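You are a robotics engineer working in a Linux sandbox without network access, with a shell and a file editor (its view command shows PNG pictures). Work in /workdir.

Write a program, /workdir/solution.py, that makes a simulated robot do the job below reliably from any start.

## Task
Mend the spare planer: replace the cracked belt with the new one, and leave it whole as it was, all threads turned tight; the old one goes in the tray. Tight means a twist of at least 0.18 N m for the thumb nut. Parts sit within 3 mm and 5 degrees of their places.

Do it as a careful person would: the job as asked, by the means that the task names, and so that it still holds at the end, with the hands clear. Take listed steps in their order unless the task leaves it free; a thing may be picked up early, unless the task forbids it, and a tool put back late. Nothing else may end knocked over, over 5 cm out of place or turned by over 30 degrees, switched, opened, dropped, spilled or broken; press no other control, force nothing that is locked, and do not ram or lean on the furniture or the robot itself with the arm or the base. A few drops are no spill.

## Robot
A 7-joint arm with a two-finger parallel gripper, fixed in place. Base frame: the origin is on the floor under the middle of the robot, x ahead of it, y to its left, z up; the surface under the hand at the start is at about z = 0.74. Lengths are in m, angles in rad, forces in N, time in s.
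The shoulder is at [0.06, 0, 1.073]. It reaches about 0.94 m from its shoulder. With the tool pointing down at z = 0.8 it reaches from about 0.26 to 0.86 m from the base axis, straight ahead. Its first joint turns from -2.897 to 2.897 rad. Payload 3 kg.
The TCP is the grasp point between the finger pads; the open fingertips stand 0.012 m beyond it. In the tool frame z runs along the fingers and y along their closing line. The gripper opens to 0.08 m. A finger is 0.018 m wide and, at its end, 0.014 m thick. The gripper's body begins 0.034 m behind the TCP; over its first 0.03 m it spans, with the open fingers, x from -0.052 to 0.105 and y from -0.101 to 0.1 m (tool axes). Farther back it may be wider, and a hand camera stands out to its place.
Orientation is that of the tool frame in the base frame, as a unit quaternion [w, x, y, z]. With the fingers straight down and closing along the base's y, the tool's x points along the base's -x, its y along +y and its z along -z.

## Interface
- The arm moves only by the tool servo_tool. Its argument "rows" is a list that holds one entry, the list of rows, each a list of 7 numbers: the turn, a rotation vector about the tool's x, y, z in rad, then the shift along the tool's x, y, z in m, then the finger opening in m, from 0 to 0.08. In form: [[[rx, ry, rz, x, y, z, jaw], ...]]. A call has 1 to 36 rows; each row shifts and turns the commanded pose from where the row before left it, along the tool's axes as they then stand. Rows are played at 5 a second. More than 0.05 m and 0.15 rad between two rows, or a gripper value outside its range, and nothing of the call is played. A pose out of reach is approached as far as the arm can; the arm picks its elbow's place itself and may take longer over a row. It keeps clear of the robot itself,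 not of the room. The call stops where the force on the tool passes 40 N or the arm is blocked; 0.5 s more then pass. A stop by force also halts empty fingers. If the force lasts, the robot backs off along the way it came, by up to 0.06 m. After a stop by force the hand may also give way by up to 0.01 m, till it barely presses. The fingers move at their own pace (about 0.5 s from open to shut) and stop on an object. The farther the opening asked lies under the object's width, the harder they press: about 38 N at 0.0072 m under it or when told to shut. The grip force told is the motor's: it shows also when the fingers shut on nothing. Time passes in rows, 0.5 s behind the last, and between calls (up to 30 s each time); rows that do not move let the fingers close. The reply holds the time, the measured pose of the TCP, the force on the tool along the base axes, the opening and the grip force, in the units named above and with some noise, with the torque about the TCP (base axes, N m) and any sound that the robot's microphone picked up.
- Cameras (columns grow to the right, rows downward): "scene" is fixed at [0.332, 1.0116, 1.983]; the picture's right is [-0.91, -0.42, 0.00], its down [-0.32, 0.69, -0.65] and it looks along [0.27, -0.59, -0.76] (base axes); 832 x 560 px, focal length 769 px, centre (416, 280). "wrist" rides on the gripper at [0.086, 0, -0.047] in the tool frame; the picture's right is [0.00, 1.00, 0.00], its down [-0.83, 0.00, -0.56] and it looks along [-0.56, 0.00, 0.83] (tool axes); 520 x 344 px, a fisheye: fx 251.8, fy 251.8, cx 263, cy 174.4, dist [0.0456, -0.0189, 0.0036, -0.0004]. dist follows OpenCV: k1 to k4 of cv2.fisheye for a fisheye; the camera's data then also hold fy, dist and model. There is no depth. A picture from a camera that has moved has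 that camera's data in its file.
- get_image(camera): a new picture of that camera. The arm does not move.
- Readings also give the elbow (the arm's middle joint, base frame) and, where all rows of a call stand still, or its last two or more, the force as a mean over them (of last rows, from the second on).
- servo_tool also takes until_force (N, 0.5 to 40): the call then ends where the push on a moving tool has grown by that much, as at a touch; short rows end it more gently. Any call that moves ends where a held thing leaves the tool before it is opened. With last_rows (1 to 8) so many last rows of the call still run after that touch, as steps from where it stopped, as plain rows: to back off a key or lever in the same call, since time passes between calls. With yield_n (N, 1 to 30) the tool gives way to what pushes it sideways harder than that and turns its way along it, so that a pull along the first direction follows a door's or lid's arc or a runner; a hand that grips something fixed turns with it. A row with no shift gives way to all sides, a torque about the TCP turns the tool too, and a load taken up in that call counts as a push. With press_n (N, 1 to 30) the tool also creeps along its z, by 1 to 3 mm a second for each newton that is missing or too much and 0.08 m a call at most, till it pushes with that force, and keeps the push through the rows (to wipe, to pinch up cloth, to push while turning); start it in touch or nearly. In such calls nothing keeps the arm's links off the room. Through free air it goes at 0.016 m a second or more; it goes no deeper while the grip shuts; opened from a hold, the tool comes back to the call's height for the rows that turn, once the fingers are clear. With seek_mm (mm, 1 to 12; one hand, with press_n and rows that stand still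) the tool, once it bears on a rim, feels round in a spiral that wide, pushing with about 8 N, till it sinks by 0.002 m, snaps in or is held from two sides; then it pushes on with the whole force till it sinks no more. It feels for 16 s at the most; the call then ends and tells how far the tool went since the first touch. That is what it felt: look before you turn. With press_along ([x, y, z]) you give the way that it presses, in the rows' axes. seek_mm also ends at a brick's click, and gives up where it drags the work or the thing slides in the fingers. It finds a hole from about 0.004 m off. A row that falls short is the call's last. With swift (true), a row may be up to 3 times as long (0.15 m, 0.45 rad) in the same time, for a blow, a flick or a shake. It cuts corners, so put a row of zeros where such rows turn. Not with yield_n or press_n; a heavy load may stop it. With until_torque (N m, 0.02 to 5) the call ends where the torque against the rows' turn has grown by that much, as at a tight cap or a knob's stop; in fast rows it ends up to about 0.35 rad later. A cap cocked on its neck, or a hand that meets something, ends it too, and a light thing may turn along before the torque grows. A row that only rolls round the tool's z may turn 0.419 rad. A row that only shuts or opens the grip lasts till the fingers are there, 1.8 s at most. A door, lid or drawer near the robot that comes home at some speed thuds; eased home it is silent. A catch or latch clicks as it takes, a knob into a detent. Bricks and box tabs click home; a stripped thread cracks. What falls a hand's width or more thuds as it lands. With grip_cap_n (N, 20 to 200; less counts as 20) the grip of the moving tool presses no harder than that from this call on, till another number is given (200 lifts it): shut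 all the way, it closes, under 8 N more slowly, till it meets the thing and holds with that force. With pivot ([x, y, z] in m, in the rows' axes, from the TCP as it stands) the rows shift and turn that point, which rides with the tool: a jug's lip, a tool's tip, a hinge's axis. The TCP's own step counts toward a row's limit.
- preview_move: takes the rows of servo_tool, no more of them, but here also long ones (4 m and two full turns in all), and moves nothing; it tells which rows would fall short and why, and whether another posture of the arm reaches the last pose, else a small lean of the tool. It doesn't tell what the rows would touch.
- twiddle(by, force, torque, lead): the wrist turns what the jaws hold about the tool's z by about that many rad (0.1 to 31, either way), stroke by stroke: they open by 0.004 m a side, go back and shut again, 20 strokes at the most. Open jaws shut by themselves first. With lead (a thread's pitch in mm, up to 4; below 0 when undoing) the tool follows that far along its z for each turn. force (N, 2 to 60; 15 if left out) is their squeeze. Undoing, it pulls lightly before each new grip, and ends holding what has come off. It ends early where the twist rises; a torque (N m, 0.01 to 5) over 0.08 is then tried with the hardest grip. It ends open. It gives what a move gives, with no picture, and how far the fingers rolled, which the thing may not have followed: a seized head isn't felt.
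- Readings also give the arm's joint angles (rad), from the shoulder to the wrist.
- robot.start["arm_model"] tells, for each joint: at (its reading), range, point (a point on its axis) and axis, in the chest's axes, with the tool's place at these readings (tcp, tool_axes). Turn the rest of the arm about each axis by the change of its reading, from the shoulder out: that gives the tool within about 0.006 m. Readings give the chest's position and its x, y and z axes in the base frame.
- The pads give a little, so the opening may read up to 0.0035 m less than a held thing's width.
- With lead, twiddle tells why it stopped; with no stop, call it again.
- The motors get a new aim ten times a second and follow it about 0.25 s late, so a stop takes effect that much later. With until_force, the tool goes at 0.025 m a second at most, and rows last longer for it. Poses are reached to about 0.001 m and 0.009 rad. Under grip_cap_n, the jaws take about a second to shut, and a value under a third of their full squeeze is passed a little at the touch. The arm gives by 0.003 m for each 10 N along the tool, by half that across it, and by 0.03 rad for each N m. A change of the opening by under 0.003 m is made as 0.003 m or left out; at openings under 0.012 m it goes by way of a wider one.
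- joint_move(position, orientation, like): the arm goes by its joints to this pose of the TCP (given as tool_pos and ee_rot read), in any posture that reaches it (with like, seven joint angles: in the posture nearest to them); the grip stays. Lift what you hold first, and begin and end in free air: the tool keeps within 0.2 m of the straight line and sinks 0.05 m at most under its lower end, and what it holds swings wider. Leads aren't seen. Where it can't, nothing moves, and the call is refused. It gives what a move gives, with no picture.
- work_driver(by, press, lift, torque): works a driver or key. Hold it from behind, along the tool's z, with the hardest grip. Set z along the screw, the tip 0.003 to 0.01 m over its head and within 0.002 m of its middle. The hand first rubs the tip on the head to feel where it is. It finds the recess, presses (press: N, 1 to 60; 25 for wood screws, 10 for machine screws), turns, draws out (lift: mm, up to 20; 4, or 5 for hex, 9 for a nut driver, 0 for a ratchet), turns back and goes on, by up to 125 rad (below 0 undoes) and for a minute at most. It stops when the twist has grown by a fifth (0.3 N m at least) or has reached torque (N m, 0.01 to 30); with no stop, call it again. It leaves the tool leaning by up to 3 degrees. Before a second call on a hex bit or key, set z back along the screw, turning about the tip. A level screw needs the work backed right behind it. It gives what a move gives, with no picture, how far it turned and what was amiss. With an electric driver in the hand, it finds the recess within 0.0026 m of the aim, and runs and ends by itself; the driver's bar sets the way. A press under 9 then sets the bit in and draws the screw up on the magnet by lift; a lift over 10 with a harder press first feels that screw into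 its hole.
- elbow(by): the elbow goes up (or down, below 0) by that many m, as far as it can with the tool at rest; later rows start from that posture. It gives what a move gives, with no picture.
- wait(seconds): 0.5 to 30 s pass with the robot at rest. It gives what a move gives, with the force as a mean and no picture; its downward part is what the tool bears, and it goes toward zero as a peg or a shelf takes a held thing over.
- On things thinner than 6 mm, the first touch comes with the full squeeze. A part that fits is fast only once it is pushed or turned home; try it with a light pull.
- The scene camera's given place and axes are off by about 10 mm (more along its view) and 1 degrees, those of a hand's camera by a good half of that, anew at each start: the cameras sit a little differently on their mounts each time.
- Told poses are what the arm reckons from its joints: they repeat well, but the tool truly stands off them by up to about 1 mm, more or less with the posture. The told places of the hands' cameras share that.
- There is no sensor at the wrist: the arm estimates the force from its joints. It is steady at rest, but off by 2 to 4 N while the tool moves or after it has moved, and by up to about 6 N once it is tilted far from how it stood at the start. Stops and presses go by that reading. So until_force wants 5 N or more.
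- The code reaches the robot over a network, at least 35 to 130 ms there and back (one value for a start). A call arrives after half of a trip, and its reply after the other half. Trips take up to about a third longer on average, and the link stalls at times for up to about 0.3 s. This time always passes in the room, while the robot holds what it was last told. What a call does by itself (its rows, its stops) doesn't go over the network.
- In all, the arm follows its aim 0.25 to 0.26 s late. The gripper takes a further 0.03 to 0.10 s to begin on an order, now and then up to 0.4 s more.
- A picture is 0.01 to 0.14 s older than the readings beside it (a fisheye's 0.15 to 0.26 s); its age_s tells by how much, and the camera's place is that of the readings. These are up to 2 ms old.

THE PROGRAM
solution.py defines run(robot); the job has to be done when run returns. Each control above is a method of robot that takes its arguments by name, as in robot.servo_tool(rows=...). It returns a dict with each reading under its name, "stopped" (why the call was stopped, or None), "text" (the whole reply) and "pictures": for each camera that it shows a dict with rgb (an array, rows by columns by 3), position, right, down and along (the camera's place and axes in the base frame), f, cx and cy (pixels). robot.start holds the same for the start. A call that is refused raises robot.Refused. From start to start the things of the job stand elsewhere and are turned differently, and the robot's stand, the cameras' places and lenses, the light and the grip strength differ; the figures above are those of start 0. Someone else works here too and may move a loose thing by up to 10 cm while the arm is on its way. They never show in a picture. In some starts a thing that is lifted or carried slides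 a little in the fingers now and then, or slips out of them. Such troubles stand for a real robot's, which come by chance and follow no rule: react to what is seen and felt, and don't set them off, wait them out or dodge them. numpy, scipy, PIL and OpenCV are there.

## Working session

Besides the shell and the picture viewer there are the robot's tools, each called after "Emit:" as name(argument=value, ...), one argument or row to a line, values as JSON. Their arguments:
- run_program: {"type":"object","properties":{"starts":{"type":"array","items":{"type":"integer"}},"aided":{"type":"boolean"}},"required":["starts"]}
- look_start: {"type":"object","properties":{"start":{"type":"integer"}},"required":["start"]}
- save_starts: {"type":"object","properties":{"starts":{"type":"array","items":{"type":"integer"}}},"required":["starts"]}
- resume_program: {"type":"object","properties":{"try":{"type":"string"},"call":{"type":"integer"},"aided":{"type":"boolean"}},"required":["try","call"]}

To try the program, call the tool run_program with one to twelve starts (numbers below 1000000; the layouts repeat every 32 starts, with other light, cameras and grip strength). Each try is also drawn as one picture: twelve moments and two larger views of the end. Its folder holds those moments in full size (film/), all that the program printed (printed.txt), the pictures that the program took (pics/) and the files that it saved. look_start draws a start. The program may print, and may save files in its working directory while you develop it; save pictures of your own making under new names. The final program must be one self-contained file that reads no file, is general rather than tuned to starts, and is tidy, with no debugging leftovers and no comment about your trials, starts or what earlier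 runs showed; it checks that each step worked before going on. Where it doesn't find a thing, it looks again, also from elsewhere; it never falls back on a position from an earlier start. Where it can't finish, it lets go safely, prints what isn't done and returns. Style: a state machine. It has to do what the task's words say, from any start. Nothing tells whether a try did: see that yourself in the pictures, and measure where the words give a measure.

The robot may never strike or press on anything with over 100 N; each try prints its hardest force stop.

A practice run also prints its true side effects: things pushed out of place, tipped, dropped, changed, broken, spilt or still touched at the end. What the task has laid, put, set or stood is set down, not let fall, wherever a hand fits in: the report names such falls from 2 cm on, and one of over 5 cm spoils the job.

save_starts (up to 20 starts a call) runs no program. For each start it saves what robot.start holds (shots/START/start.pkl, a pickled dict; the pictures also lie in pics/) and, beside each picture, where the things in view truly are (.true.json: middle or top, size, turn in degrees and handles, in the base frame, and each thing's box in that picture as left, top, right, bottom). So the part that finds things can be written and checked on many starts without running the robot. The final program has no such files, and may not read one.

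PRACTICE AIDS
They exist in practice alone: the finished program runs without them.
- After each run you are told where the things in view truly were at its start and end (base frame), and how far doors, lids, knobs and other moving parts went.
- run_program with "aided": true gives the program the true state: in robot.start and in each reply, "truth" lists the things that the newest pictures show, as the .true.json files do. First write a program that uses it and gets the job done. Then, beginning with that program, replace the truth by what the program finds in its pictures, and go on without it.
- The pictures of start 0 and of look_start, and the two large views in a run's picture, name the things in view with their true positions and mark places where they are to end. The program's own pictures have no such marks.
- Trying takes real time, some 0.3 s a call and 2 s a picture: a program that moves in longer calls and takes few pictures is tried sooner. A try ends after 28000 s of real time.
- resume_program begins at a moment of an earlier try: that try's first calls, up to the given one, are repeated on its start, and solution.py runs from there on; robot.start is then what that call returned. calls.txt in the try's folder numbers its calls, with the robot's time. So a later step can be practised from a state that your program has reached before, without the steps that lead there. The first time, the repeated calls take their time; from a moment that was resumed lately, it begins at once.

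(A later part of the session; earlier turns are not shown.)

View /workdir/v/a.png

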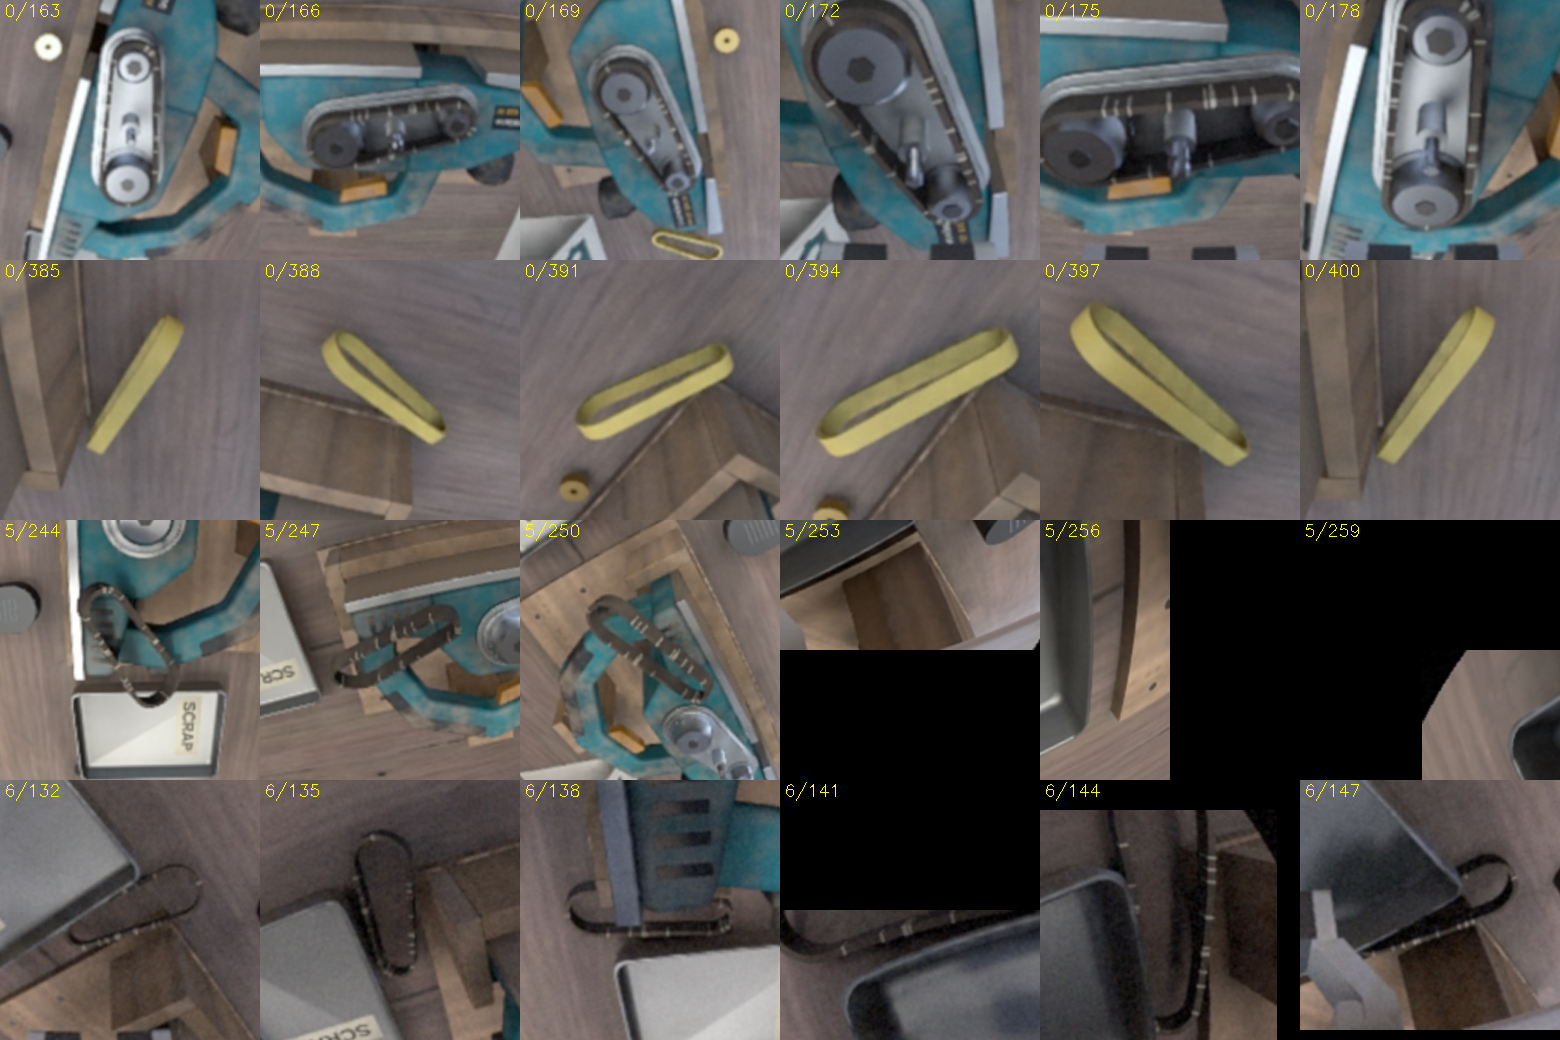

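```bash
cd /workdir && ls && wc -l src/*.py && cat build.sh drop.sh && cat src/a_head.py src/b_vision.py
```

```text
build.sh
dev
drop.sh
lg.sh
mm.py
mont.py
pics
rs.sh
runs
shots
solution.py
src
start0
sv.py
tab.py
v
  151 src/a_head.py
  356 src/b_vision.py
  194 src/c_find.py
  236 src/d_arm.py
  226 src/e_parts.py
  656 src/f_job.py
 1819 total
#!/bin/bash
# build.sh [dev]
cd /workdir; if [ "$1" = dev ]; then cat src/*.py dev/z_debug.py > solution.py; else cat src/*.py > solution.py; fi; python3 -c "import ast;ast.parse(open('solution.py').read())" && wc -l solution.py
#!/bin/bash
# drop.sh salt chance : dev build with injected drops
cd /workdir; ./build.sh dev; (echo "SALT, CHANCE = $1, $2"; cat dev/z_drop.py) >> solution.py
"""Replace the drive belt of the spare planer.

A state machine takes off the thumb nut and the belt cover, lays the cracked belt in the
scrap tray, fits the new belt, and puts cover and nut back.  All places come from the
pictures: outlines of the parts are fitted to the edges that the hand camera sees.

Frames are 4x4 matrices.  A part's frame has its origin in its underside, on the axis of
the stud; x runs from the large pulley to the small one and z points up.
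"""
from collections import Counter
from enum import Enum
from heapq import heappop, heappush
from itertools import product
from typing import NamedTuple

import cv2
import numpy as np
from scipy import ndimage
from scipy.spatial.transform import Rotation

# Heights in the base frame.
TABLE_Z = 0.740
TRAY_FLOOR_Z = 0.744
PLATE_Z = 0.896                 # the plate on which the cover sits

# The belt drive, with heights over the plate.
HALF_SPAN = 0.0406              # from the stud to either pulley
BELT_SEAT = 0.005
PULLEY_TOP = 0.020
NUT_SEAT = 0.025
STUD_TOP = 0.037
THREAD = 0.006                  # how far the nut travels on its thread
BELT_WALL = 0.003
DRIVE_SKEW = np.radians(104)    # of the pulleys' line against the short side of the cradle

TRAY_SIZE = (0.18, 0.13, 0.03)
CARD_SIZE = (0.42, 0.297)       # the instruction card that stands on the table
CARD_LEAN = np.radians(60)
TABLE_COLOUR = np.array([108.0, 94.0, 92.0])

X, Y, Z = np.eye(3)


# ------------------------------------------------------------------------------ geometry

def frame(at=(0, 0, 0), yaw=0.0, turn=None):
    """A frame at a place, turned about z by yaw or by the given rotation matrix."""
    c, s = np.cos(yaw), np.sin(yaw)
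    T = np.eye(4)
    T[:3, :3] = [[c, -s, 0], [s, c, 0], [0, 0, 1]] if turn is None else turn
    T[:3, 3] = at
    return T


def twist(step):
    """The frame of a shift (step[:3]) and a rotation vector (step[3:])."""
    return frame(step[:3], turn=Rotation.from_rotvec(step[3:6]).as_matrix())


def turned(T, point, by):
    """The frame T, turned about a point by a rotation vector."""
    return twist(np.r_[point, by]) @ frame(-np.asarray(point)) @ T


def untwist(T):
    return np.r_[T[:3, 3], Rotation.from_matrix(T[:3, :3]).as_rotvec()]


def inverse(T):
    return frame(-T[:3, :3].T @ T[:3, 3], turn=T[:3, :3].T)


def place(T, points):
    return np.asarray(points, float) @ T[:3, :3].T + T[:3, 3]


def shifted(T, by):
    return frame(by) @ T


def lifted(T, z):
    """The frame T brought to the height z."""
    return shifted(T, (z - T[2, 3]) * Z)


def yaw_of(T):
    return np.arctan2(T[1, 0], T[0, 0])


def tilt_of(T):
    return np.arccos(np.clip(T[2, 2], -1, 1))


def apart(a, b):
    """How far two frames lie from each other: distance and angle."""
    step = untwist(inverse(a) @ b)
    return np.linalg.norm(step[:3]), np.linalg.norm(step[3:])


def wrap(angle):
    return (angle + np.pi) % (2 * np.pi) - np.pi


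def unit(v):
    return v / (np.linalg.norm(v, axis=-1, keepdims=True) + 1e-12)


def heading(yaw):
    return np.array([np.cos(yaw), np.sin(yaw), 0.0])


def loop(large, small, half_span, spacing):
    """Points and outward normals of the outline round two circles, anticlockwise."""
    knee = np.arccos((large - small) / (2 * half_span)) if half_span else np.pi / 2
    points, normals = [], []
    for centre, radius, first, last, onward in ((half_span, small, -knee, knee, large),
                                                (-half_span, large, knee, 2 * np.pi - knee, small)):
        count = max(3, round(radius * (last - first) / spacing))
        for angle in first + (last - first) * (np.arange(count) + 0.5) / count:
            points.append(centre * X + radius * heading(angle))
            normals.append(heading(angle))
        a, b = centre * X + radius * heading(last), -centre * X + onward * heading(last)
        count = round(np.linalg.norm(b - a) / spacing) if half_span else 0
        for k in range(count):
            points.append(a + (b - a) * (k + 0.5) / count)
            normals.append(heading(last))
    return np.array(points), np.array(normals)


def circle(radius, spacing=0.002, at=0.0):
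    points, normals = loop(radius, radius, 0, spacing)
    return points + at * X, normals


def oval(large, spacing=0.003):
    """An outline that follows both pulleys, with this radius round the large one."""
    return loop(large, large - 0.006, HALF_SPAN, spacing)


def at_heights(outline, *heights):
    return np.vstack([outline[0] + z * Z for z in heights])


def oblong(length, width, spacing):
    """Points and outward normals along the sides of a rectangle."""
    points, normals = [], []
    for normal, depth, side in ((X, length, width), (Y, width, length), (-X, length, width), (-Y, width, length)):
        for along in np.linspace(-0.45, 0.45, round(side / spacing)):
            points.append(normal * depth / 2 + np.cross(Z, normal) * along * side)
            normals.append(normal)
    return np.array(points), np.array(normals)


# ------------------------------------------------------------------------------ pictures

def ramp(value, low, high):
    return np.clip((value - low) / (high - low), 0, 1)


class View:
    """A picture with its camera.  `mount` corrects the camera's told place and `gains` its colours."""

    def __init__(self, picture, mount=None, gains=1.0, tool=None, opening=0.0):
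        axes = np.array([picture['right'], picture['down'], picture['along']], float).T
        left, _, right = np.linalg.svd(axes)
        self.told = frame(picture['position'], turn=left @ right)
        self.mount = np.eye(4) if mount is None else mount
        self.gains, self.tool, self.opening = gains, tool, opening
        self.focal = np.array([picture['f'], picture.get('fy', picture['f'])])
        self.centre = np.array([picture['cx'], picture['cy']]) - 0.5
        self.dist = picture.get('dist')
        self.rgb = cv2.GaussianBlur(np.asarray(picture['rgb'], np.float32), (0, 0), 0.6)
        self.maps = {}

    @property
    def camera(self):
        return self.told @ self.mount

    @property
    def eye(self):
        return self.camera[:3, 3]

    def pixels(self, seen):
        """Pixels of points that are given in the camera's frame."""
        if self.dist is None:
            return seen[..., :2] / np.maximum(seen[..., 2:], 1e-6) * self.focal + self.centre
        radius = np.hypot(seen[..., 0], seen[..., 1]) + 1e-12
        angle = np.minimum(np.arctan2(radius, seen[..., 2]), 1.8)
        bent = angle * np.polyval([*self.dist[::-1], 1.0], angle ** 2)
        return seen[..., :2] * (bent / radius)[..., None] * self.focal + self.centre

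    def project(self, points):
        return self.pixels(place(inverse(self.camera), points))

    def read(self, image, pixels):
        """Values of an image at a two-dimensional array of pixels; 0 outside."""
        pixels = pixels.astype(np.float32)
        return cv2.remap(image, pixels[..., 0], pixels[..., 1], cv2.INTER_LINEAR)

    def map(self, name):
        """How much each pixel looks like a material, from 0 to 1."""
        if name not in self.maps:
            self.maps[name] = getattr(self, '_' + name)().astype(np.float32)
        return self.maps[name]

    def _tints(self):
        """Per pixel: red over green, green over blue, and brightness."""
        r, g, b = np.moveaxis(self.rgb * self.gains, 2, 0)
        return np.dstack([(r - g) / (r + g + 16), (g - b) / (g + b + 16), np.maximum(np.maximum(r, g), b)])

    def _yellow(self):
        red, yellow, _ = np.moveaxis(self.map('tints'), 2, 0)
        return ramp(yellow - 0.8 * np.abs(red - 0.04), 0.04, 0.22)

    def _brass(self):
        red, yellow, bright = np.moveaxis(self.map('tints'), 2, 0)
        glare = 0.1 * ramp(bright, 150, 240)
        return ramp(yellow + glare - 0.9 * np.maximum(np.abs(red - 0.04) - 0.04, 0), 0.09, 0.22)

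    def _teal(self):
        red, yellow, _ = np.moveaxis(self.map('tints'), 2, 0)
        return ramp(-red - np.abs(yellow + 0.06), 0.03, 0.25)

    def _black(self):
        red, yellow, bright = np.moveaxis(self.map('tints'), 2, 0)
        return ramp(red + yellow, 0.03, -0.035) * ramp(yellow - red, 0.07, 0.025) * ramp(bright, 170, 70)

    def _dark(self):
        return ramp(np.log(self.map('tints')[..., 2] + 10), np.log(170), np.log(30))

    def _streak(self):
        """Narrow bands that are darker than what lies on both sides of them."""
        level = np.log(self.map('tints')[..., 2] + 10)
        disc = cv2.getStructuringElement(cv2.MORPH_ELLIPSE, (15, 15))
        return ramp(cv2.morphologyEx(level, cv2.MORPH_BLACKHAT, disc), 0.05, 0.35) * (0.4 + 0.6 * self.map('black'))

    def _grey(self):
        red, yellow, _ = np.moveaxis(self.map('tints'), 2, 0)
        return ramp(np.abs(red + 0.005), 0.06, 0.025) * ramp(yellow, 0.16, 0.1)

    def _white(self):
        return self.map('grey') * ramp(self.map('tints')[..., 2], 60, 105)

    def _table(self):
        red, yellow, bright = np.moveaxis(self.map('tints'), 2, 0)
        return ramp(np.abs(red - 0.06), 0.055, 0.04) * ramp(np.abs(yellow - 0.01), 0.08, 0.06) * (bright > 30)

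    def _housing(self):
        red, yellow, _ = np.moveaxis(self.map('tints'), 2, 0)
        return ramp(-red - np.abs(yellow + 0.06), 0.12, 0.3)

    def _clear(self):
        """1 where the lens shows the room, 0 outside its circle and on the robot's hand."""
        rows, columns = self.rgb.shape[:2]
        clear = self.map('lens').copy()
        if self.tool is not None:
            for side in (-1, 1):
                for outline in FINGER:
                    corners = [[x, side * (self.opening / 2 + y), z] for x, y, z in outline]
                    hull = cv2.convexHull(self.project(place(self.tool, corners)).round().astype(np.int32))
                    cv2.fillConvexPoly(clear, hull, 0.0)
            clear[rows - 24:] = 0
        return cv2.erode(clear, np.ones((5, 5), np.uint8))

    def _lens(self):
        rows, columns = self.rgb.shape[:2]
        lens = np.zeros((rows, columns))
        lens[3:-3, 3:-3] = 1
        if self.dist is not None:
            v, u = np.mgrid[:rows, :columns]
            lens *= np.hypot(u - self.centre[0], v - self.centre[1]) < 1.02 * self.focal[0]
        return lens


def colour_gains(views, points):
    """Gains that undo the camera's cast and exposure, judged by the commonest colour at points of the table."""
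    colours = []
    for view in views:
        pixels = view.project(points)[None]
        colours.append(view.read(view.rgb, pixels)[view.read(view.map('clear'), pixels) > 0.99])
    colours = np.vstack(colours + [TABLE_COLOUR]) + 1.0
    hues = np.log(colours[:, ::2] / colours[:, 1:2])
    alike = np.linalg.norm(hues[:, None] - hues[None], axis=2) < 0.05
    return TABLE_COLOUR / np.median(colours[alike[alike.sum(1).argmax()]], axis=0)


# Pad and shank of a finger as convex bodies; y counts outward from the pad's face.
FINGER = [[(x, y, z) for x in (-0.011, 0.011) for y in (-0.001, 0.017) for z in (0.013, -0.012)],
          [(x, y, z) for x in (-0.012, 0.012) for y, z in ((0, -0.008), (0.02, -0.002), (0.045, -0.034), (0.01, -0.034))]]


# ------------------------------------------------------------------------------ outlines

class Rim:
    """The contour of a prism, or a flat outline; a material with a minus lies outside it.

    With `side` 1 it shows only from above, with -1 only from below.
    """

    def __init__(self, outline, low, high, material=None, inner=False, side=0):
        self.points, self.normals = outline[0], -outline[1] if inner else outline[1]
        self.low, self.high, self.material, self.inner, self.side = low, high, material, inner, side

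    def showing(self, facing, cap, up):
        """Which points of the upper or lower edge show, and the directions that lead off the material there."""
        if self.low == self.high:
            return np.full(len(facing), cap), self.normals
        return (facing > 0) != cap, self.normals + up * Z

    def edges(self, eye):
        """Points, tangents and outward directions of the edges that show from the eye."""
        if self.side and self.side * unit(eye - self.high * Z)[2] < 0.25:
            return np.zeros((0, 9))
        facing = (unit(eye - self.points) * self.normals).sum(1)
        found = []
        for z, up, other in ((self.high, 1, self.low), (self.low, -1, self.high)):
            cap = up * (eye[2] - z) > 0
            shows, outward = self.showing(facing, cap, up)
            points = self.points + z * Z
            if self.inner and not cap:
                mouth = points + (eye - points) * min((other - z) / (eye[2] - z - 1e-9 * up), 1)
                shows &= (mouth @ self.normals.T - (self.points * self.normals).sum(1)).min(1) > 0.001
            found.append(np.c_[points, np.cross(Z, self.normals), outward][shows])
        return np.vstack(found)


class Wall(Rim):
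    """The side of a prism, as a band that is darker than the faces next to it."""

    def showing(self, facing, cap, up):
        return facing > 0.15, np.tile(up * Z, (len(facing), 1))


class Sheet:
    """The four edges of a rectangle that leans back from its foot."""

    def __init__(self, width, height, lean, material):
        points, normals = oblong(height, width, 0.01)
        slope = twist([0, 0, 0, 0, -lean, 0])
        self.lines = np.c_[place(slope, points + height / 2 * X), place(slope, np.cross(Z, normals)),
                           place(slope, normals)]
        self.material = material

    def edges(self, eye):
        return self.lines


class Shape:
    """A rigid thing as a set of rims; `hiders` are upright cylinders (x, radius, low, high) on it."""

    def __init__(self, *rims, hiders=()):
        self.rims, self.hiders = rims, hiders

    def edges(self, eye):
        for rim in self.rims:
            edges = rim.edges(eye)
            for at, radius, low, high in self.hiders:
                for z in np.linspace(low, high, 4):
                    share = (z - edges[:, 2]) / (eye[2] - edges[:, 2])
                    passing = edges[:, :3] + (eye - edges[:, :3]) * share[:, None]
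                    hidden = np.hypot(passing[:, 0] - at, passing[:, 1]) < radius
                    edges = edges[~(hidden & (edges[:, 2] < low) & (share < 1))]
            if len(edges):
                yield rim, edges


COVER_RIM = Rim(oval(0.02635), 0, 0.0244, 'black')
COVER = Shape(COVER_RIM, Wall(oval(0.0238), 0, 0.0224, 'dark', inner=True, side=-1))
NUT = Shape(Rim(circle(0.0127, 0.0015), 0.004, 0.015, 'brass'), Rim(circle(0.003, 0.001), 0.015, 0.015, 'dark', side=1),
            Rim(circle(0.003, 0.001), 0, 0, 'dark', side=-1))
NEW_BELT = Shape(Rim(oval(0.0206), 0, 0.012, 'yellow'), Rim(oval(0.0176), 0, 0.012, 'yellow', inner=True))
OLD_BELT = Shape(Wall(oval(0.0206), 0, 0.012, 'dark'), Wall(oval(0.0176), 0, 0.012, 'dark', inner=True))
CLOSED_DRIVE = Shape(COVER_RIM, Rim(circle(0.0128), 0.04, 0.04), hiders=[(0, 0.0145, 0.026, 0.04)])
OPEN_DRIVE = Shape(Rim(oval(0.0263), -0.0005, -0.0005, '-teal'),
                   Rim(circle(0.0145, at=-HALF_SPAN), 0.0202, 0.0202),
                   Rim(circle(0.0085, at=HALF_SPAN), 0.0202, 0.0202),
                   Rim(circle(0.0048, at=-HALF_SPAN), 0.0207, 0.0207),
                   Rim(circle(0.0048, at=HALF_SPAN), 0.0207, 0.0207),
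                   hiders=[(-HALF_SPAN, 0.018, 0.002, 0.018), (HALF_SPAN, 0.012, 0.002, 0.018),
                           (0, 0.004, 0.021, STUD_TOP)])
TRAY = Shape(Rim(oblong(*TRAY_SIZE[:2], 0.008), 0, TRAY_SIZE[2], 'grey'))
CARD = Shape(Sheet(*CARD_SIZE, CARD_LEAN, 'white'))


# ------------------------------------------------------------------------------ fitting

def match_edges(view, shape, pose, reach, mask='clear'):
    """Look for the shape's edges within `reach` pixels of where the pose puts them.

    Gives rows of: point on the shape (3), normal in the picture (2), pixel found (2), weight.
    """
    seen = inverse(view.camera) @ pose
    steps = np.arange(-reach - 3, reach + 3.01, 0.5)
    rows = [np.zeros((0, 8))]
    for rim, edges in shape.edges(inverse(seen)[:3, 3]):
        points = edges[:, :3]
        pixel = view.pixels(place(seen, points))
        along = unit(view.pixels(place(seen, points + 1e-4 * edges[:, 3:6])) - pixel)
        outward = view.pixels(place(seen, points + 1e-4 * edges[:, 6:9])) - pixel
        normal = np.c_[along[:, 1], -along[:, 0]]
        normal *= np.sign((normal * outward).sum(1))[:, None]
        line = pixel[:, None] + steps[None, :, None] * normal[:, None]
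        colour = sum(view.read(view.rgb, line + k * along[:, None]) for k in (-1.2, 0, 1.2)) / 3
        slope = np.linalg.norm(colour[:, 7:-5] - colour[:, 5:-7], axis=2)
        level = np.linalg.norm(colour[:, 6:-6], axis=2) + 40
        contrast = slope / level
        merit = np.sqrt(contrast)
        if rim.material:
            like = view.read(view.map(rim.material.lstrip('-')), line)
            drop = (like[:, 2:-10] - like[:, 10:-2]) * (-1 if rim.material[0] == '-' else 1)
            merit = merit * (0.05 + ramp(drop, 0, 0.4))
        offsets = steps[6:-6]
        best = np.argmax(merit * np.exp(-0.5 * (offsets / (reach + 0.5)) ** 2), axis=1)
        index = np.arange(len(best))
        for _ in range(2):
            best = np.clip(best, 1, len(offsets) - 2)
            best = best - 1 + np.argmax([slope[index, best + k] for k in (-1, 0, 1)], axis=0)
        inside = (best > 0) & (best < len(offsets) - 1)
        best = np.clip(best, 1, len(offsets) - 2)
        before, peak, after = (slope[index, best + k] for k in (-1, 0, 1))
        offset = offsets[best] + 0.25 * np.clip((before - after) / (before - 2 * peak + after - 1e-9), -1, 1)
        weight = ramp(merit[index, best], 0.04, 0.2) * inside
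        usable = view.read(view.map(mask), pixel[:, None])[:, 0] > 0.99
        rows.append(np.c_[points, normal, pixel + offset[:, None] * normal, weight][usable])
    return np.vstack(rows)


def misfit(view, camera, pose, matches):
    """Distances in pixels between the matched edges and the shape at the pose."""
    pixel = view.pixels(place(inverse(camera) @ pose, matches[:, :3]))
    return ((pixel - matches[:, 5:7]) * matches[:, 3:5]).sum(1)


def solve(residuals, weights, spread, tolerance):
    """Robust Gauss-Newton from zero; `spread` is how far each unknown is expected to go."""
    free = np.flatnonzero(spread)
    x = np.zeros(len(spread))
    base = residuals(x)
    slopes = np.array([(residuals(np.eye(len(x))[k] * 1e-5) - base) / 1e-5 for k in free]).T
    scale = np.asarray(spread, float)[free]
    for _ in range(6):
        w = weights / (1 + ((base + slopes @ x[free]) / tolerance) ** 2) ** 2
        normal = slopes.T @ (slopes * w[:, None]) + np.diag(1 / scale ** 2)
        x[free] = -np.linalg.solve(normal, slopes.T @ (w * base))
    return x


FLAT = (0.01, 0.01, 0, 0, 0, 0.1)       # a thing that lies on a known level
LEVEL = (0.01, 0.01, 0.005, 0, 0, 0.1)
LOOSE = (0.01, 0.01, 0.01, 0.1, 0.1, 0.1)


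def tally(view, shape, pose, mask='clear'):
    """How many of the shape's visible edge points a picture bears out, and how many there are."""
    matches = match_edges(view, shape, pose, 2.5, mask)
    return (matches[:, 7] * (np.abs(misfit(view, view.camera, pose, matches)) < 1.2)).sum(), len(matches)


def support(views, shape, pose, mask='clear'):
    """The share of the shape's visible edges that the pictures bear out."""
    hits, count = np.sum([tally(view, shape, pose, mask) for view in views], axis=0)
    return hits / max(count, 20 * len(views))


def align(views, shape, pose, spread, reaches, mask='clear', about=None):
    """Move the shape onto the edges in the pictures.

    The spread counts along the shape's own axes, or along those of the frame `about`.
    """
    def moved(step):
        return pose @ twist(step) if about is None else about @ twist(step) @ inverse(about) @ pose

    for reach in reaches:
        matches = [match_edges(view, shape, pose, reach, mask) for view in views]
        if sum(map(len, matches)) < 8:
            break
        step = solve(lambda x: np.concatenate([misfit(view, view.camera, moved(x), m)
                                               for view, m in zip(views, matches)]),
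                     np.concatenate([m[:, 7] for m in matches]), spread, 0.5 * reach)
        pose = moved(step)
    return pose


def fit(views, shape, pose, spread=FLAT, reaches=(8, 5, 3, 2, 2), mask='clear', about=None):
    """The aligned pose of a shape and the support for it."""
    pose = align(views, shape, pose, spread, reaches, mask, about)
    return pose, support(views, shape, pose, mask)


def fit_around(views, shape, pose, nudges, spread=FLAT, reaches=(8, 5, 3, 2, 2), mask='clear'):
    """The best of several fits that begin at the pose changed by each nudge."""
    fits = [fit(views, shape, pose @ twist(np.array(nudge, float)), spread, reaches, mask) for nudge in nudges]
    return max(fits, key=lambda found: found[1])


def calibrate(views, shape, pose, mount, reaches):
    """Fit the camera's mount and the pose of a level shape to views from several sides."""
    for reach in reaches:
        matches = [match_edges(view, shape, pose, reach) for view in views]
        step = solve(lambda x: np.concatenate([misfit(view, view.camera @ twist(x[6:]), pose @ twist(x[:6]), m)
                                               for view, m in zip(views, matches)]),
                     np.concatenate([m[:, 7] for m in matches]),
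                     FLAT + (0.004,) * 3 + (0.012,) * 3, max(0.5 * reach, 1.2))
        pose, mount = pose @ twist(step[:6]), mount @ twist(step[6:])
        for view in views:
            view.mount = mount
    return pose, mount
```

```bash
cd /workdir && cat src/c_find.py
```

```text
# ------------------------------------------------------------------------------ searching

def plan_view(view, name, centre, z, half, cell):
    """A material's map on a square of the level z, seen from above, and the cells' places."""
    steps = np.arange(-half, half + cell / 2, cell)
    x, y = np.meshgrid(centre[0] + steps, centre[1] + steps)
    points = np.dstack([x, y, np.full_like(x, z)])
    return view.read(view.map(name) * view.map('clear'), view.project(points)), points


def peaks(score, count, apart):
    """Rows and columns of the highest few places of a score."""
    score = score.copy()
    for _ in range(count):
        row, column = np.unravel_index(score.argmax(), score.shape)
        yield row, column
        cv2.circle(score, (int(column), int(row)), apart, -9.0, -1)


def rectangle(x0, x1, y0, y1):
    return np.array([[x0, y0, 0], [x1, y0, 0], [x1, y1, 0], [x0, y1, 0]], float)


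class Pattern:
    """How a thing looks from above: a figure of its material on a ground of something else.

    Figure and ground are lists of (outline, 1 to add it or 0 to cut it out), at the height `level`.
    """

    def __init__(self, shape, material, level, figure, ground, cell, yaws, least):
        self.shape, self.material, self.level, self.cell = shape, material, level, cell
        self.figure, self.ground, self.yaws, self.least = figure, ground, np.radians(yaws), least
        self.size = max(np.linalg.norm(outline, axis=1).max() for outline, _ in figure + ground)

    def kernel(self, yaw):
        half = int(self.size / self.cell) + 2
        layers = []
        for outlines in (self.figure, self.ground):
            layer = np.zeros((2 * half + 1,) * 2, np.uint8)
            for outline, value in outlines:
                corners = place(frame(yaw=yaw), outline)[:, :2] / self.cell + half
                cv2.fillPoly(layer, [(corners * 16).round().astype(np.int32)], 255 * value, cv2.LINE_8, 4)
            layers.append(layer.astype(np.float32) / layer.sum())
        return layers[0] - layers[1]

    def search(self, view, centre, z, radius, yaw=0.0, count=3):
        """Sightings (merit, pose, support) of the thing standing on the level z, best first."""
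        image, points = plan_view(view, self.material, centre, z + self.level, radius + self.size, self.cell)
        scores = np.array([cv2.filter2D(image, -1, self.kernel(yaw + turn), borderType=cv2.BORDER_CONSTANT)
                           for turn in self.yaws])
        best = scores.max(0) * (np.linalg.norm(points[..., :2] - centre[:2], axis=2) < radius)
        sightings = []
        for row, column in peaks(best, count, round(0.02 / self.cell)):
            if best[row, column] < self.least:
                break
            guess = frame([*points[row, column, :2], z], yaw + self.yaws[scores[:, row, column].argmax()])
            pose, backed = fit([view], self.shape, guess, FLAT, (7, 5, 3, 3, 2, 2))
            sightings.append((backed * np.sqrt(best[row, column]), pose, backed))
        return sorted(sightings, key=lambda sighting: -sighting[0])


NUT_PATTERN = Pattern(NUT, 'brass', 0.010, [(circle(0.012)[0], 1)], [(circle(0.028)[0], 1), (circle(0.019)[0], 0)],
                      0.0015, [0], 0.4)
TRAY_PATTERN = Pattern(TRAY, 'grey', 0.015, [(rectangle(-0.085, 0.085, -0.06, 0.06), 1)],
                       [(rectangle(-0.12, 0.12, -0.095, 0.095), 1), (rectangle(-0.097, 0.097, -0.072, 0.072), 0)],
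                       0.004, range(-90, 90, 5), 0.4)
CARD_PATTERN = Pattern(CARD, 'white', 0.0, [(rectangle(0.002, 0.025, -0.2, 0.2), 1)],
                       [(rectangle(-0.03, 0.012, -0.26, 0.26), 1), (rectangle(-0.004, 0.02, -0.22, 0.22), 0)],
                       0.005, range(-45, 46, 3), 0.25)


def housing_places(view, count=2):
    """Where a picture shows large patches of the planer's colour within the arm's reach."""
    cell = 0.01
    image, points = plan_view(view, 'housing', (0, 0), PLATE_Z - 0.02, 1.05, cell)
    score = cv2.GaussianBlur(image, (0, 0), 0.05 / cell)
    score *= np.abs(np.hypot(points[..., 0], points[..., 1]) - 0.68) < 0.35
    return [(score[at], points[at]) for at in peaks(score, count, round(0.25 / cell)) if score[at] > 0.04]


def find_drive(view, centre, radius=0.2):
    """The pose of the belt cover with the nut on it, and the support for it."""
    best = None, 0.0
    for _, nut, _ in NUT_PATTERN.search(view, centre, PLATE_Z + NUT_SEAT, radius, count=4):
        turns = [(0, 0, 0, 0, 0, yaw) for yaw in np.radians(np.arange(0, 360, 10))]
        pose, _ = fit_around([view], CLOSED_DRIVE, lifted(nut, PLATE_Z), turns, LEVEL, (7, 5, 5, 3))
        found = fit_around([view], CLOSED_DRIVE, pose, turns[::18], LEVEL, (10, 7, 5, 3, 3, 2))
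        best = max(best, found, key=lambda pair: pair[1])
    return best


def calibrate_on_drive(views, drive):
    """The drive's pose and the camera's mount, from views of the closed drive; the first three are far ones.

    The far views give a first shift of the camera, with which all edges are then fitted.
    """
    sightings = [(view, *find_drive(view, drive[:3, 3], 0.06)) for view in views[:3]]
    sightings = [(view, pose) for view, pose, backed in sightings if backed > 0.5]
    mount = views[0].mount
    if len(sightings) > 1:
        slopes = np.vstack([np.c_[X, Y, -view.camera[:3, :3]] for view, _ in sightings])
        x, y, *shift = np.linalg.lstsq(slopes, np.concatenate([pose[:3, 3] - PLATE_Z * Z for _, pose in sightings]))[0]
        drive, mount = frame([x, y, PLATE_Z], yaw_of(drive)), mount @ frame(shift)
    for view in views:
        view.mount = mount
    return calibrate(views, CLOSED_DRIVE, drive, mount, (24, 20, 16, 12, 8, 5, 3, 2, 2))


class Volume:
    """How much each cell of the space over the table looks like a material in three views at once."""

    CELL = 0.003

    def __init__(self, views, material, centre, radius, blocks):
        self.low, high = np.r_[centre[:2] - radius, TABLE_Z], np.r_[centre[:2] + radius, PLATE_Z + 0.08]
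        self.points = np.stack(np.meshgrid(*map(np.arange, self.low, high, [self.CELL] * 3), indexing='ij'), -1)
        rows = self.points.reshape(len(self.points), -1, 3)
        likes = np.sort([view.read(view.map(material) * view.map('clear'), view.project(rows)) for view in views], 0)
        self.values = (0.7 * likes[0] + 0.3 * likes[1]).reshape(self.points.shape[:3])
        columns = self.points[:, :, 0].reshape(-1, 3)
        ceiling = (ground(blocks, columns, 0.05) + 0.06) * (np.linalg.norm((columns - centre)[:, :2], axis=1) < radius)
        self.likely = self.points[..., 2] < ceiling.reshape(*self.points.shape[:2], 1)

    def score(self, part, turns, places):
        """How well poses of a part's middle put its figure on the material and its surround off it."""
        means = []
        for points in (part.figure, part.surround):
            cells = ((points - part.middle) @ turns.swapaxes(-1, -2) + places[..., None, :] - self.low) / self.CELL
            inside = np.clip((cells + 0.5).astype(np.int32), 0, np.array(self.values.shape) - 1)
            means.append((self.values[tuple(np.moveaxis(inside, -1, 0))].mean(-1), cells[..., 2].min(-1)))
        (figure, lowest), (surround, _) = means
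        return figure - surround - ramp(-lowest, 0.7, 3)

    def guesses(self, part, count=16, tries=40000):
        """Poses of a part that fit well: random ones, bettered by ever smaller changes."""
        random = np.random.default_rng(0)
        stands_out = np.maximum(self.values - ndimage.uniform_filter(self.values, (15, 15, 1)), 1e-4) * self.likely
        odds = stands_out.ravel().astype(float) ** 2
        seeds = random.choice(self.points.reshape(-1, 3), tries, p=odds / odds.sum())
        ways_to_lie = random.choice([(9, 0.02, 0.02), (9, 0.15, 0.4), (9, 0.15, 2), (9, 0.6, 0.6)], tries)
        turns = Rotation.from_euler('ZYX', random.normal(size=(tries, 3)) * ways_to_lie).as_matrix()
        places = seeds - np.einsum('nij,nj->ni', turns, random.choice(part.figure, tries) - part.middle)
        scores = self.score(part, turns, places)
        for keep, step in zip((500, 400, 300, 200, 150, 100, 80, 60), (6, 5, 4, 3, 3, 2, 2, 1)):
            best = unlike(scores, turns, places)[:keep]
            noise = random.normal(size=(len(best), 40, 6)) * step * [0.001, 0.001, 0.001, 0.05, 0.02, 0.02]
            noise[:, 0] = 0
            spins = Rotation.from_rotvec(noise[..., 3:].reshape(-1, 3)).as_matrix().reshape(-1, 40, 3, 3)
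            turns, places = turns[best, None] @ spins, places[best, None] + noise[..., :3]
            scores = self.score(part, turns, places)
            pick = np.arange(len(best)), scores.argmax(1)
            turns, places, scores = turns[pick], places[pick], scores[pick]
        chosen = []
        for k in unlike(scores, turns, places):
            if scores[k] > 0.06 and (np.linalg.norm(places[chosen] - places[k], axis=1) < 0.03).sum() < 4:
                chosen.append(k)
        return [frame(places[k], turn=turns[k]) @ frame(-part.middle) for k in chosen[:count]]


def unlike(scores, turns, places):
    """Indices of the best pose in each cell of place and tilt, best first."""
    order = np.argsort(-scores)
    cells = np.c_[places / 0.02, 3 * turns[:, :, 2] * np.sign(turns[:, 2:, 2])].round()[order]
    return order[np.sort(np.unique(cells, axis=0, return_index=True)[1])]


def find_part(views, part, centre, radius, blocks):
    """The pose in which the views show a part, however it lies, and the support for it.

    The last three views are searched; all of them judge.
    """
    def judged(guess, step):
        middle = guess @ frame(part.middle)
        pose = align(views, part.shape, middle @ twist(step) @ frame(-part.middle), (0.01,) * 3 + (0.2,) * 3,
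                     (7, 5, 3, 2), about=middle)
        hits, counts = np.array([tally(view, part.shape, pose) for view in views]).T
        points = place(pose, part.points)
        gap = abs(points[:, 2].min() - ground(blocks, place(pose, [part.middle]))[0])
        afloat = ramp(gap, 0.0015, 0.004) * (gap < 0.008)
        shares = np.sort(hits / np.maximum(counts, 20))[len(views) // 3:]
        return hits.sum() - 0.4 * counts.sum() - 8 * len(views) * afloat, shares.mean(), pose

    def best(sightings):
        return max(sightings, key=lambda sighting: sighting[0], default=(0, 0.0, None))

    guesses = Volume(views[-3:], part.material, centre, radius, blocks).guesses(part)
    found = best(judged(guess, np.zeros(6)) for guess in guesses)
    if guesses:
        nudges = np.random.default_rng(0).normal(size=(12, 6)) * [0.004, 0.004, 0.004, 0.35, 0.12, 0.1]
        for steps in (part.look_alikes, nudges, part.look_alikes):
            found = best([found] + [judged(found[2], step) for step in steps])
    return found[2], found[1]
```

```bash
cd /workdir && cat src/d_arm.py
```

```text
# ------------------------------------------------------------------------------ the arm

SHOULDER = np.array([0.06, 0.0, 1.073])
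FULL_STRETCH = 0.708                        # from the shoulder to the wrist
MIDDLE_ROLL = np.radians(45)                # of the tool's yaw against the arm's azimuth
ROLL_PLAY = np.radians(150)
DOWN = frame(turn=np.diag([-1.0, 1.0, -1.0]))


class Trouble(Exception):
    """A step did not work out."""


class Slipped(Trouble):
    """The held part has left the fingers."""


def azimuth(point):
    return np.arctan2(point[1] - SHOULDER[1], point[0] - SHOULDER[0])


def pointing(at, yaw, lean=(0, 0)):
    """The tool with its fingers down, its camera behind the heading `yaw`, then leant about x and y."""
    return twist(np.r_[at, lean, 0]) @ frame(yaw=yaw) @ DOWN


def posture(tool):
    """The arguments of `pointing` in one row, with the yaw counted as the wrist has to roll."""
    lean = unit(np.cross(-Z, tool[:3, 2])) * lean_of(tool)
    yaw = yaw_of(twist(np.r_[0, 0, 0, -lean]) @ tool @ DOWN)
    middle = azimuth(tool[:3, 3]) + MIDDLE_ROLL
    return np.r_[tool[:3, 3], middle + wrap(yaw - middle), lean[:2]]


def between(start, goal, pace, turn):
    """Tool frames after the start up to the goal, at most `pace` and `turn` apart."""
    a, b = posture(start), posture(goal)
    count = int(max(np.linalg.norm(b[:3] - a[:3]) / pace, np.linalg.norm(b[3:] - a[3:]) / turn)) + 1
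    return [pointing(p[:3], p[3], p[4:]) for p in np.linspace(a, b, count + 1)[1:]]


def wrist_of(tool):
    along = tool[:3, 2]
    flange = tool[:3, 3] - 0.207 * along
    out = flange - SHOULDER
    return flange - 0.088 * unit(out - along * (out @ along))


def stretch(tool):
    return np.linalg.norm(wrist_of(tool) - SHOULDER)


def reachable(tool):
    roll = posture(tool)[3] - azimuth(tool[:3, 3])
    return stretch(tool) < FULL_STRETCH and abs(roll - MIDDLE_ROLL) < ROLL_PLAY


def drawn_in(tool):
    """The tool frame, drawn toward the robot as far as the arm's length asks."""
    while stretch(tool) > FULL_STRETCH + 0.003:
        tool = shifted(tool, -0.003 * heading(azimuth(tool[:3, 3])))
    return tool


def grid(x0, x1, y0, y1, z):
    return [(x, y, z) for x in np.linspace(x0, x1, int((x1 - x0) / 0.02) + 2)
            for y in np.linspace(y0, y1, int((y1 - y0) / 0.02) + 2)]


# The gripper's body with its ends, the bracket with the camera across it, and the flange over both.
PALM = np.vstack([grid(-0.031, 0.031, -0.06, 0.06, -0.034), grid(-0.017, 0.017, -0.101, 0.101, -0.04),
                  grid(-0.031, 0.031, -0.101, 0.101, -0.07), grid(-0.053, -0.04, -0.016, 0.016, -0.045),
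                  grid(0.04, 0.085, -0.03, 0.03, -0.04), grid(0.09, 0.103, -0.02, 0.02, -0.054),
                  grid(0.08, 0.111, -0.03, 0.03, -0.07), grid(-0.062, 0.062, -0.062, 0.062, -0.11)])


def body_points(tool):
    """Points on the underside of the gripper's body and of the wrist."""
    return np.vstack([place(tool, PALM), wrist_of(tool) - 0.06 * Z + circle(0.06, 0.04)[0]])


def finger_points(tool, opening):
    return place(tool, [(x, side * (opening / 2 + y), z) for x in (-0.009, 0, 0.009) for side in (-1, 1)
                        for y, z in ((0, 0.012), (0.007, 0.012), (0.014, 0.012), (0.018, -0.005), (0.032, -0.022))])


def lean_of(tool):
    return tilt_of(tool @ DOWN)


class Arm:
    """Moves the tool and keeps the latest readings; `aim` is the pose that the motors are told."""

    def __init__(self, robot):
        self.robot = robot
        self.read(robot.start)
        self.aim = self.pose
        self.jaw = min(self.opening, 0.08)
        self.mount, self.gains = np.eye(4), np.ones(3)
        self.least_opening = None       # under this, what was held is gone

    def read(self, reply):
        """Take in a reply; gives the reason for which the call was stopped, if any."""
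        w, x, y, z = reply['ee_rot']
        self.pose = frame(reply['tool_pos'], turn=Rotation.from_quat([x, y, z, w]).as_matrix())
        self.opening = reply['opening']
        return reply['stopped'] or ''

    def settle(self, reply):
        """Take in the reply to a move and bring the aim in line with it."""
        stop = self.read(reply)
        gap = untwist(inverse(self.aim) @ self.pose)
        for part, jitter in ((gap[:3], 0.0008), (gap[3:], 0.009)):
            part *= 1.0 if stop else 0.3 + 0.7 * ramp(np.linalg.norm(part), jitter, 2.5 * jitter)
        self.aim = self.aim @ twist(gap)
        if self.least_opening is not None and self.opening < self.least_opening:
            self.least_opening = None
            raise Slipped('the part has slipped out of the fingers')
        return stop

    def rows(self, way):
        steps = [untwist(inverse(a) @ b) for a, b in zip([self.aim] + way, way)]
        return [[*map(float, step[3:]), *map(float, step[:3]), self.jaw] for step in steps]

    def follow(self, way, **options):
        """Go through closely spaced tool frames; gives the reason for a stop on the way."""
        for first in range(0, len(way), 36):
            part = way[first:first + 36]
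            distance, angle = apart(self.aim, part[0])
            if distance > 0.049 or angle > 0.148:
                return 'it falls short'
            reply = self.robot.servo_tool(rows=[self.rows(part)], **options)
            self.aim = part[-1]
            stop = self.settle(reply)
            if stop:
                return stop
        return ''

    def move(self, goal, pace=0.02, **options):
        return self.follow(between(self.aim, goal, pace, 0.12), **options)

    def rise(self, by, pace=0.01):
        if self.move(drawn_in(shifted(self.aim, by * Z)), pace):
            raise Trouble('the hand was held back as it rose')

    def draw_back(self, by, pace=0.01):
        if self.move(drawn_in(self.aim @ frame(-by * Z)), pace):
            raise Trouble('the hand was held back')

    def feel_down(self, goal, force, pace=0.004):
        """Go to the goal or to a touch before it; gives the height that is left."""
        self.move(goal, pace, until_force=force)
        return self.pose[2, 3] - goal[2, 3]

    def feel_round(self, radius_mm):
        """Bear on what lies under the hand and feel in a spiral for the place where it sinks."""
        self.follow([self.aim] * 5, press_n=6, seek_mm=radius_mm)
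        self.aim = self.pose

    def grip(self, opening, **options):
        self.jaw, self.least_opening = opening, None
        self.follow([self.aim], **options)

    def twiddle(self, **options):
        reply = self.robot.twiddle(**options)
        stop = self.read(reply)
        self.aim, self.jaw = self.pose, self.opening
        return stop, reply['fingers rolled']

    def can_reach(self, goal):
        rows = self.rows(between(self.aim, goal, 0.2, 0.8))
        return 'would fall short' not in self.robot.preview_move(rows=[rows])['text']

    def look(self):
        """A picture of the hand camera, taken at rest."""
        self.settle(self.robot.wait(seconds=0.5))
        picture = self.robot.get_image(camera='wrist')['pictures']['wrist']
        return View(picture, self.mount, self.gains, self.pose, self.opening)


# ------------------------------------------------------------------------------ the room

class Block:
    """An obstacle on the table: a rectangle in a frame, grown by `radius`, and its top.

    Its front rises with the `slope`.  A `rough` one only bounds a thing that has hollows.
    """

    def __init__(self, pose, x0, x1, y0, y1, top, radius=0.0, slope=1e3, rough=False):
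        self.seen_from, self.low, self.high = inverse(pose), np.array([x0, y0]), np.array([x1, y1])
        self.top, self.radius, self.slope, self.rough = top, radius, slope, rough

    def height(self, points, margin):
        flat, margin = place(self.seen_from, points)[:, :2], margin + self.radius
        inside = np.linalg.norm(flat - np.clip(flat, self.low, self.high), axis=1) <= margin
        front = TABLE_Z + self.slope * (flat[:, 0] - self.low[0] + margin)
        return np.where(inside, np.minimum(self.top, front), TABLE_Z)

    def holds(self, point):
        return self.height(point[None], 0.0)[0] > point[2]


def ground(blocks, points, margin=0.0):
    """The height of whatever stands within the margin of each point."""
    return np.max([np.full(len(points), TABLE_Z)] + [block.height(points, margin) for block in blocks], axis=0)


def headroom(blocks, points, margin):
    return (points[:, 2] - ground(blocks, points, margin)).min()


def crowding(blocks, beside, tool, opening):
    """A cost for how near the hand comes to the blocks, and its fingers to those beside them."""
    def cost(blocks, points, levels):
        return next((cost for margin, room, cost in levels if headroom(blocks, points, margin) > room), np.inf)

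    return (cost(blocks, body_points(tool), ((0.025, 0.006, 0.0), (0.015, 0.006, 0.3), (0.008, 0.005, 1.3), (0.004, 0.003, 3.0)))
            + cost(beside, finger_points(tool, opening), ((0.01, -0.001, 0.0), (0.005, -0.001, 0.5), (0.0015, -0.001, 1.5))))


def way_over(blocks, stations, opening, load):
    """Tool frames that lead by the stations well over the blocks, with the load's points in the hand."""
    start, goal = stations[0], stations[-1]
    way = [start] + [tool for a, b in zip(stations, stations[1:]) for tool in between(a, b, 0.02, 0.12)]
    heights = np.array([tool[2, 3] for tool in way])
    room = [headroom(blocks, np.vstack([body_points(tool), finger_points(tool, opening), place(tool, load)]), 0.03)
            for tool in way]
    heights = np.maximum(heights, heights - room + 0.02)
    apart = np.abs(np.subtract.outer(np.arange(len(way)), np.arange(len(way))))
    heights = (heights - 0.025 * np.maximum(apart - 1, 0)).max(1)
    heights = np.minimum(np.maximum.accumulate(heights), np.maximum.accumulate(heights[::-1])[::-1])
    corners = [start] + [drawn_in(lifted(tool, z)) for tool, z in zip(way, heights)] + [goal]
    return [tool for a, b in zip(corners, corners[1:]) if not np.allclose(a, b, atol=1e-5)
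            for tool in between(a, b, 0.035, 0.13)]
```

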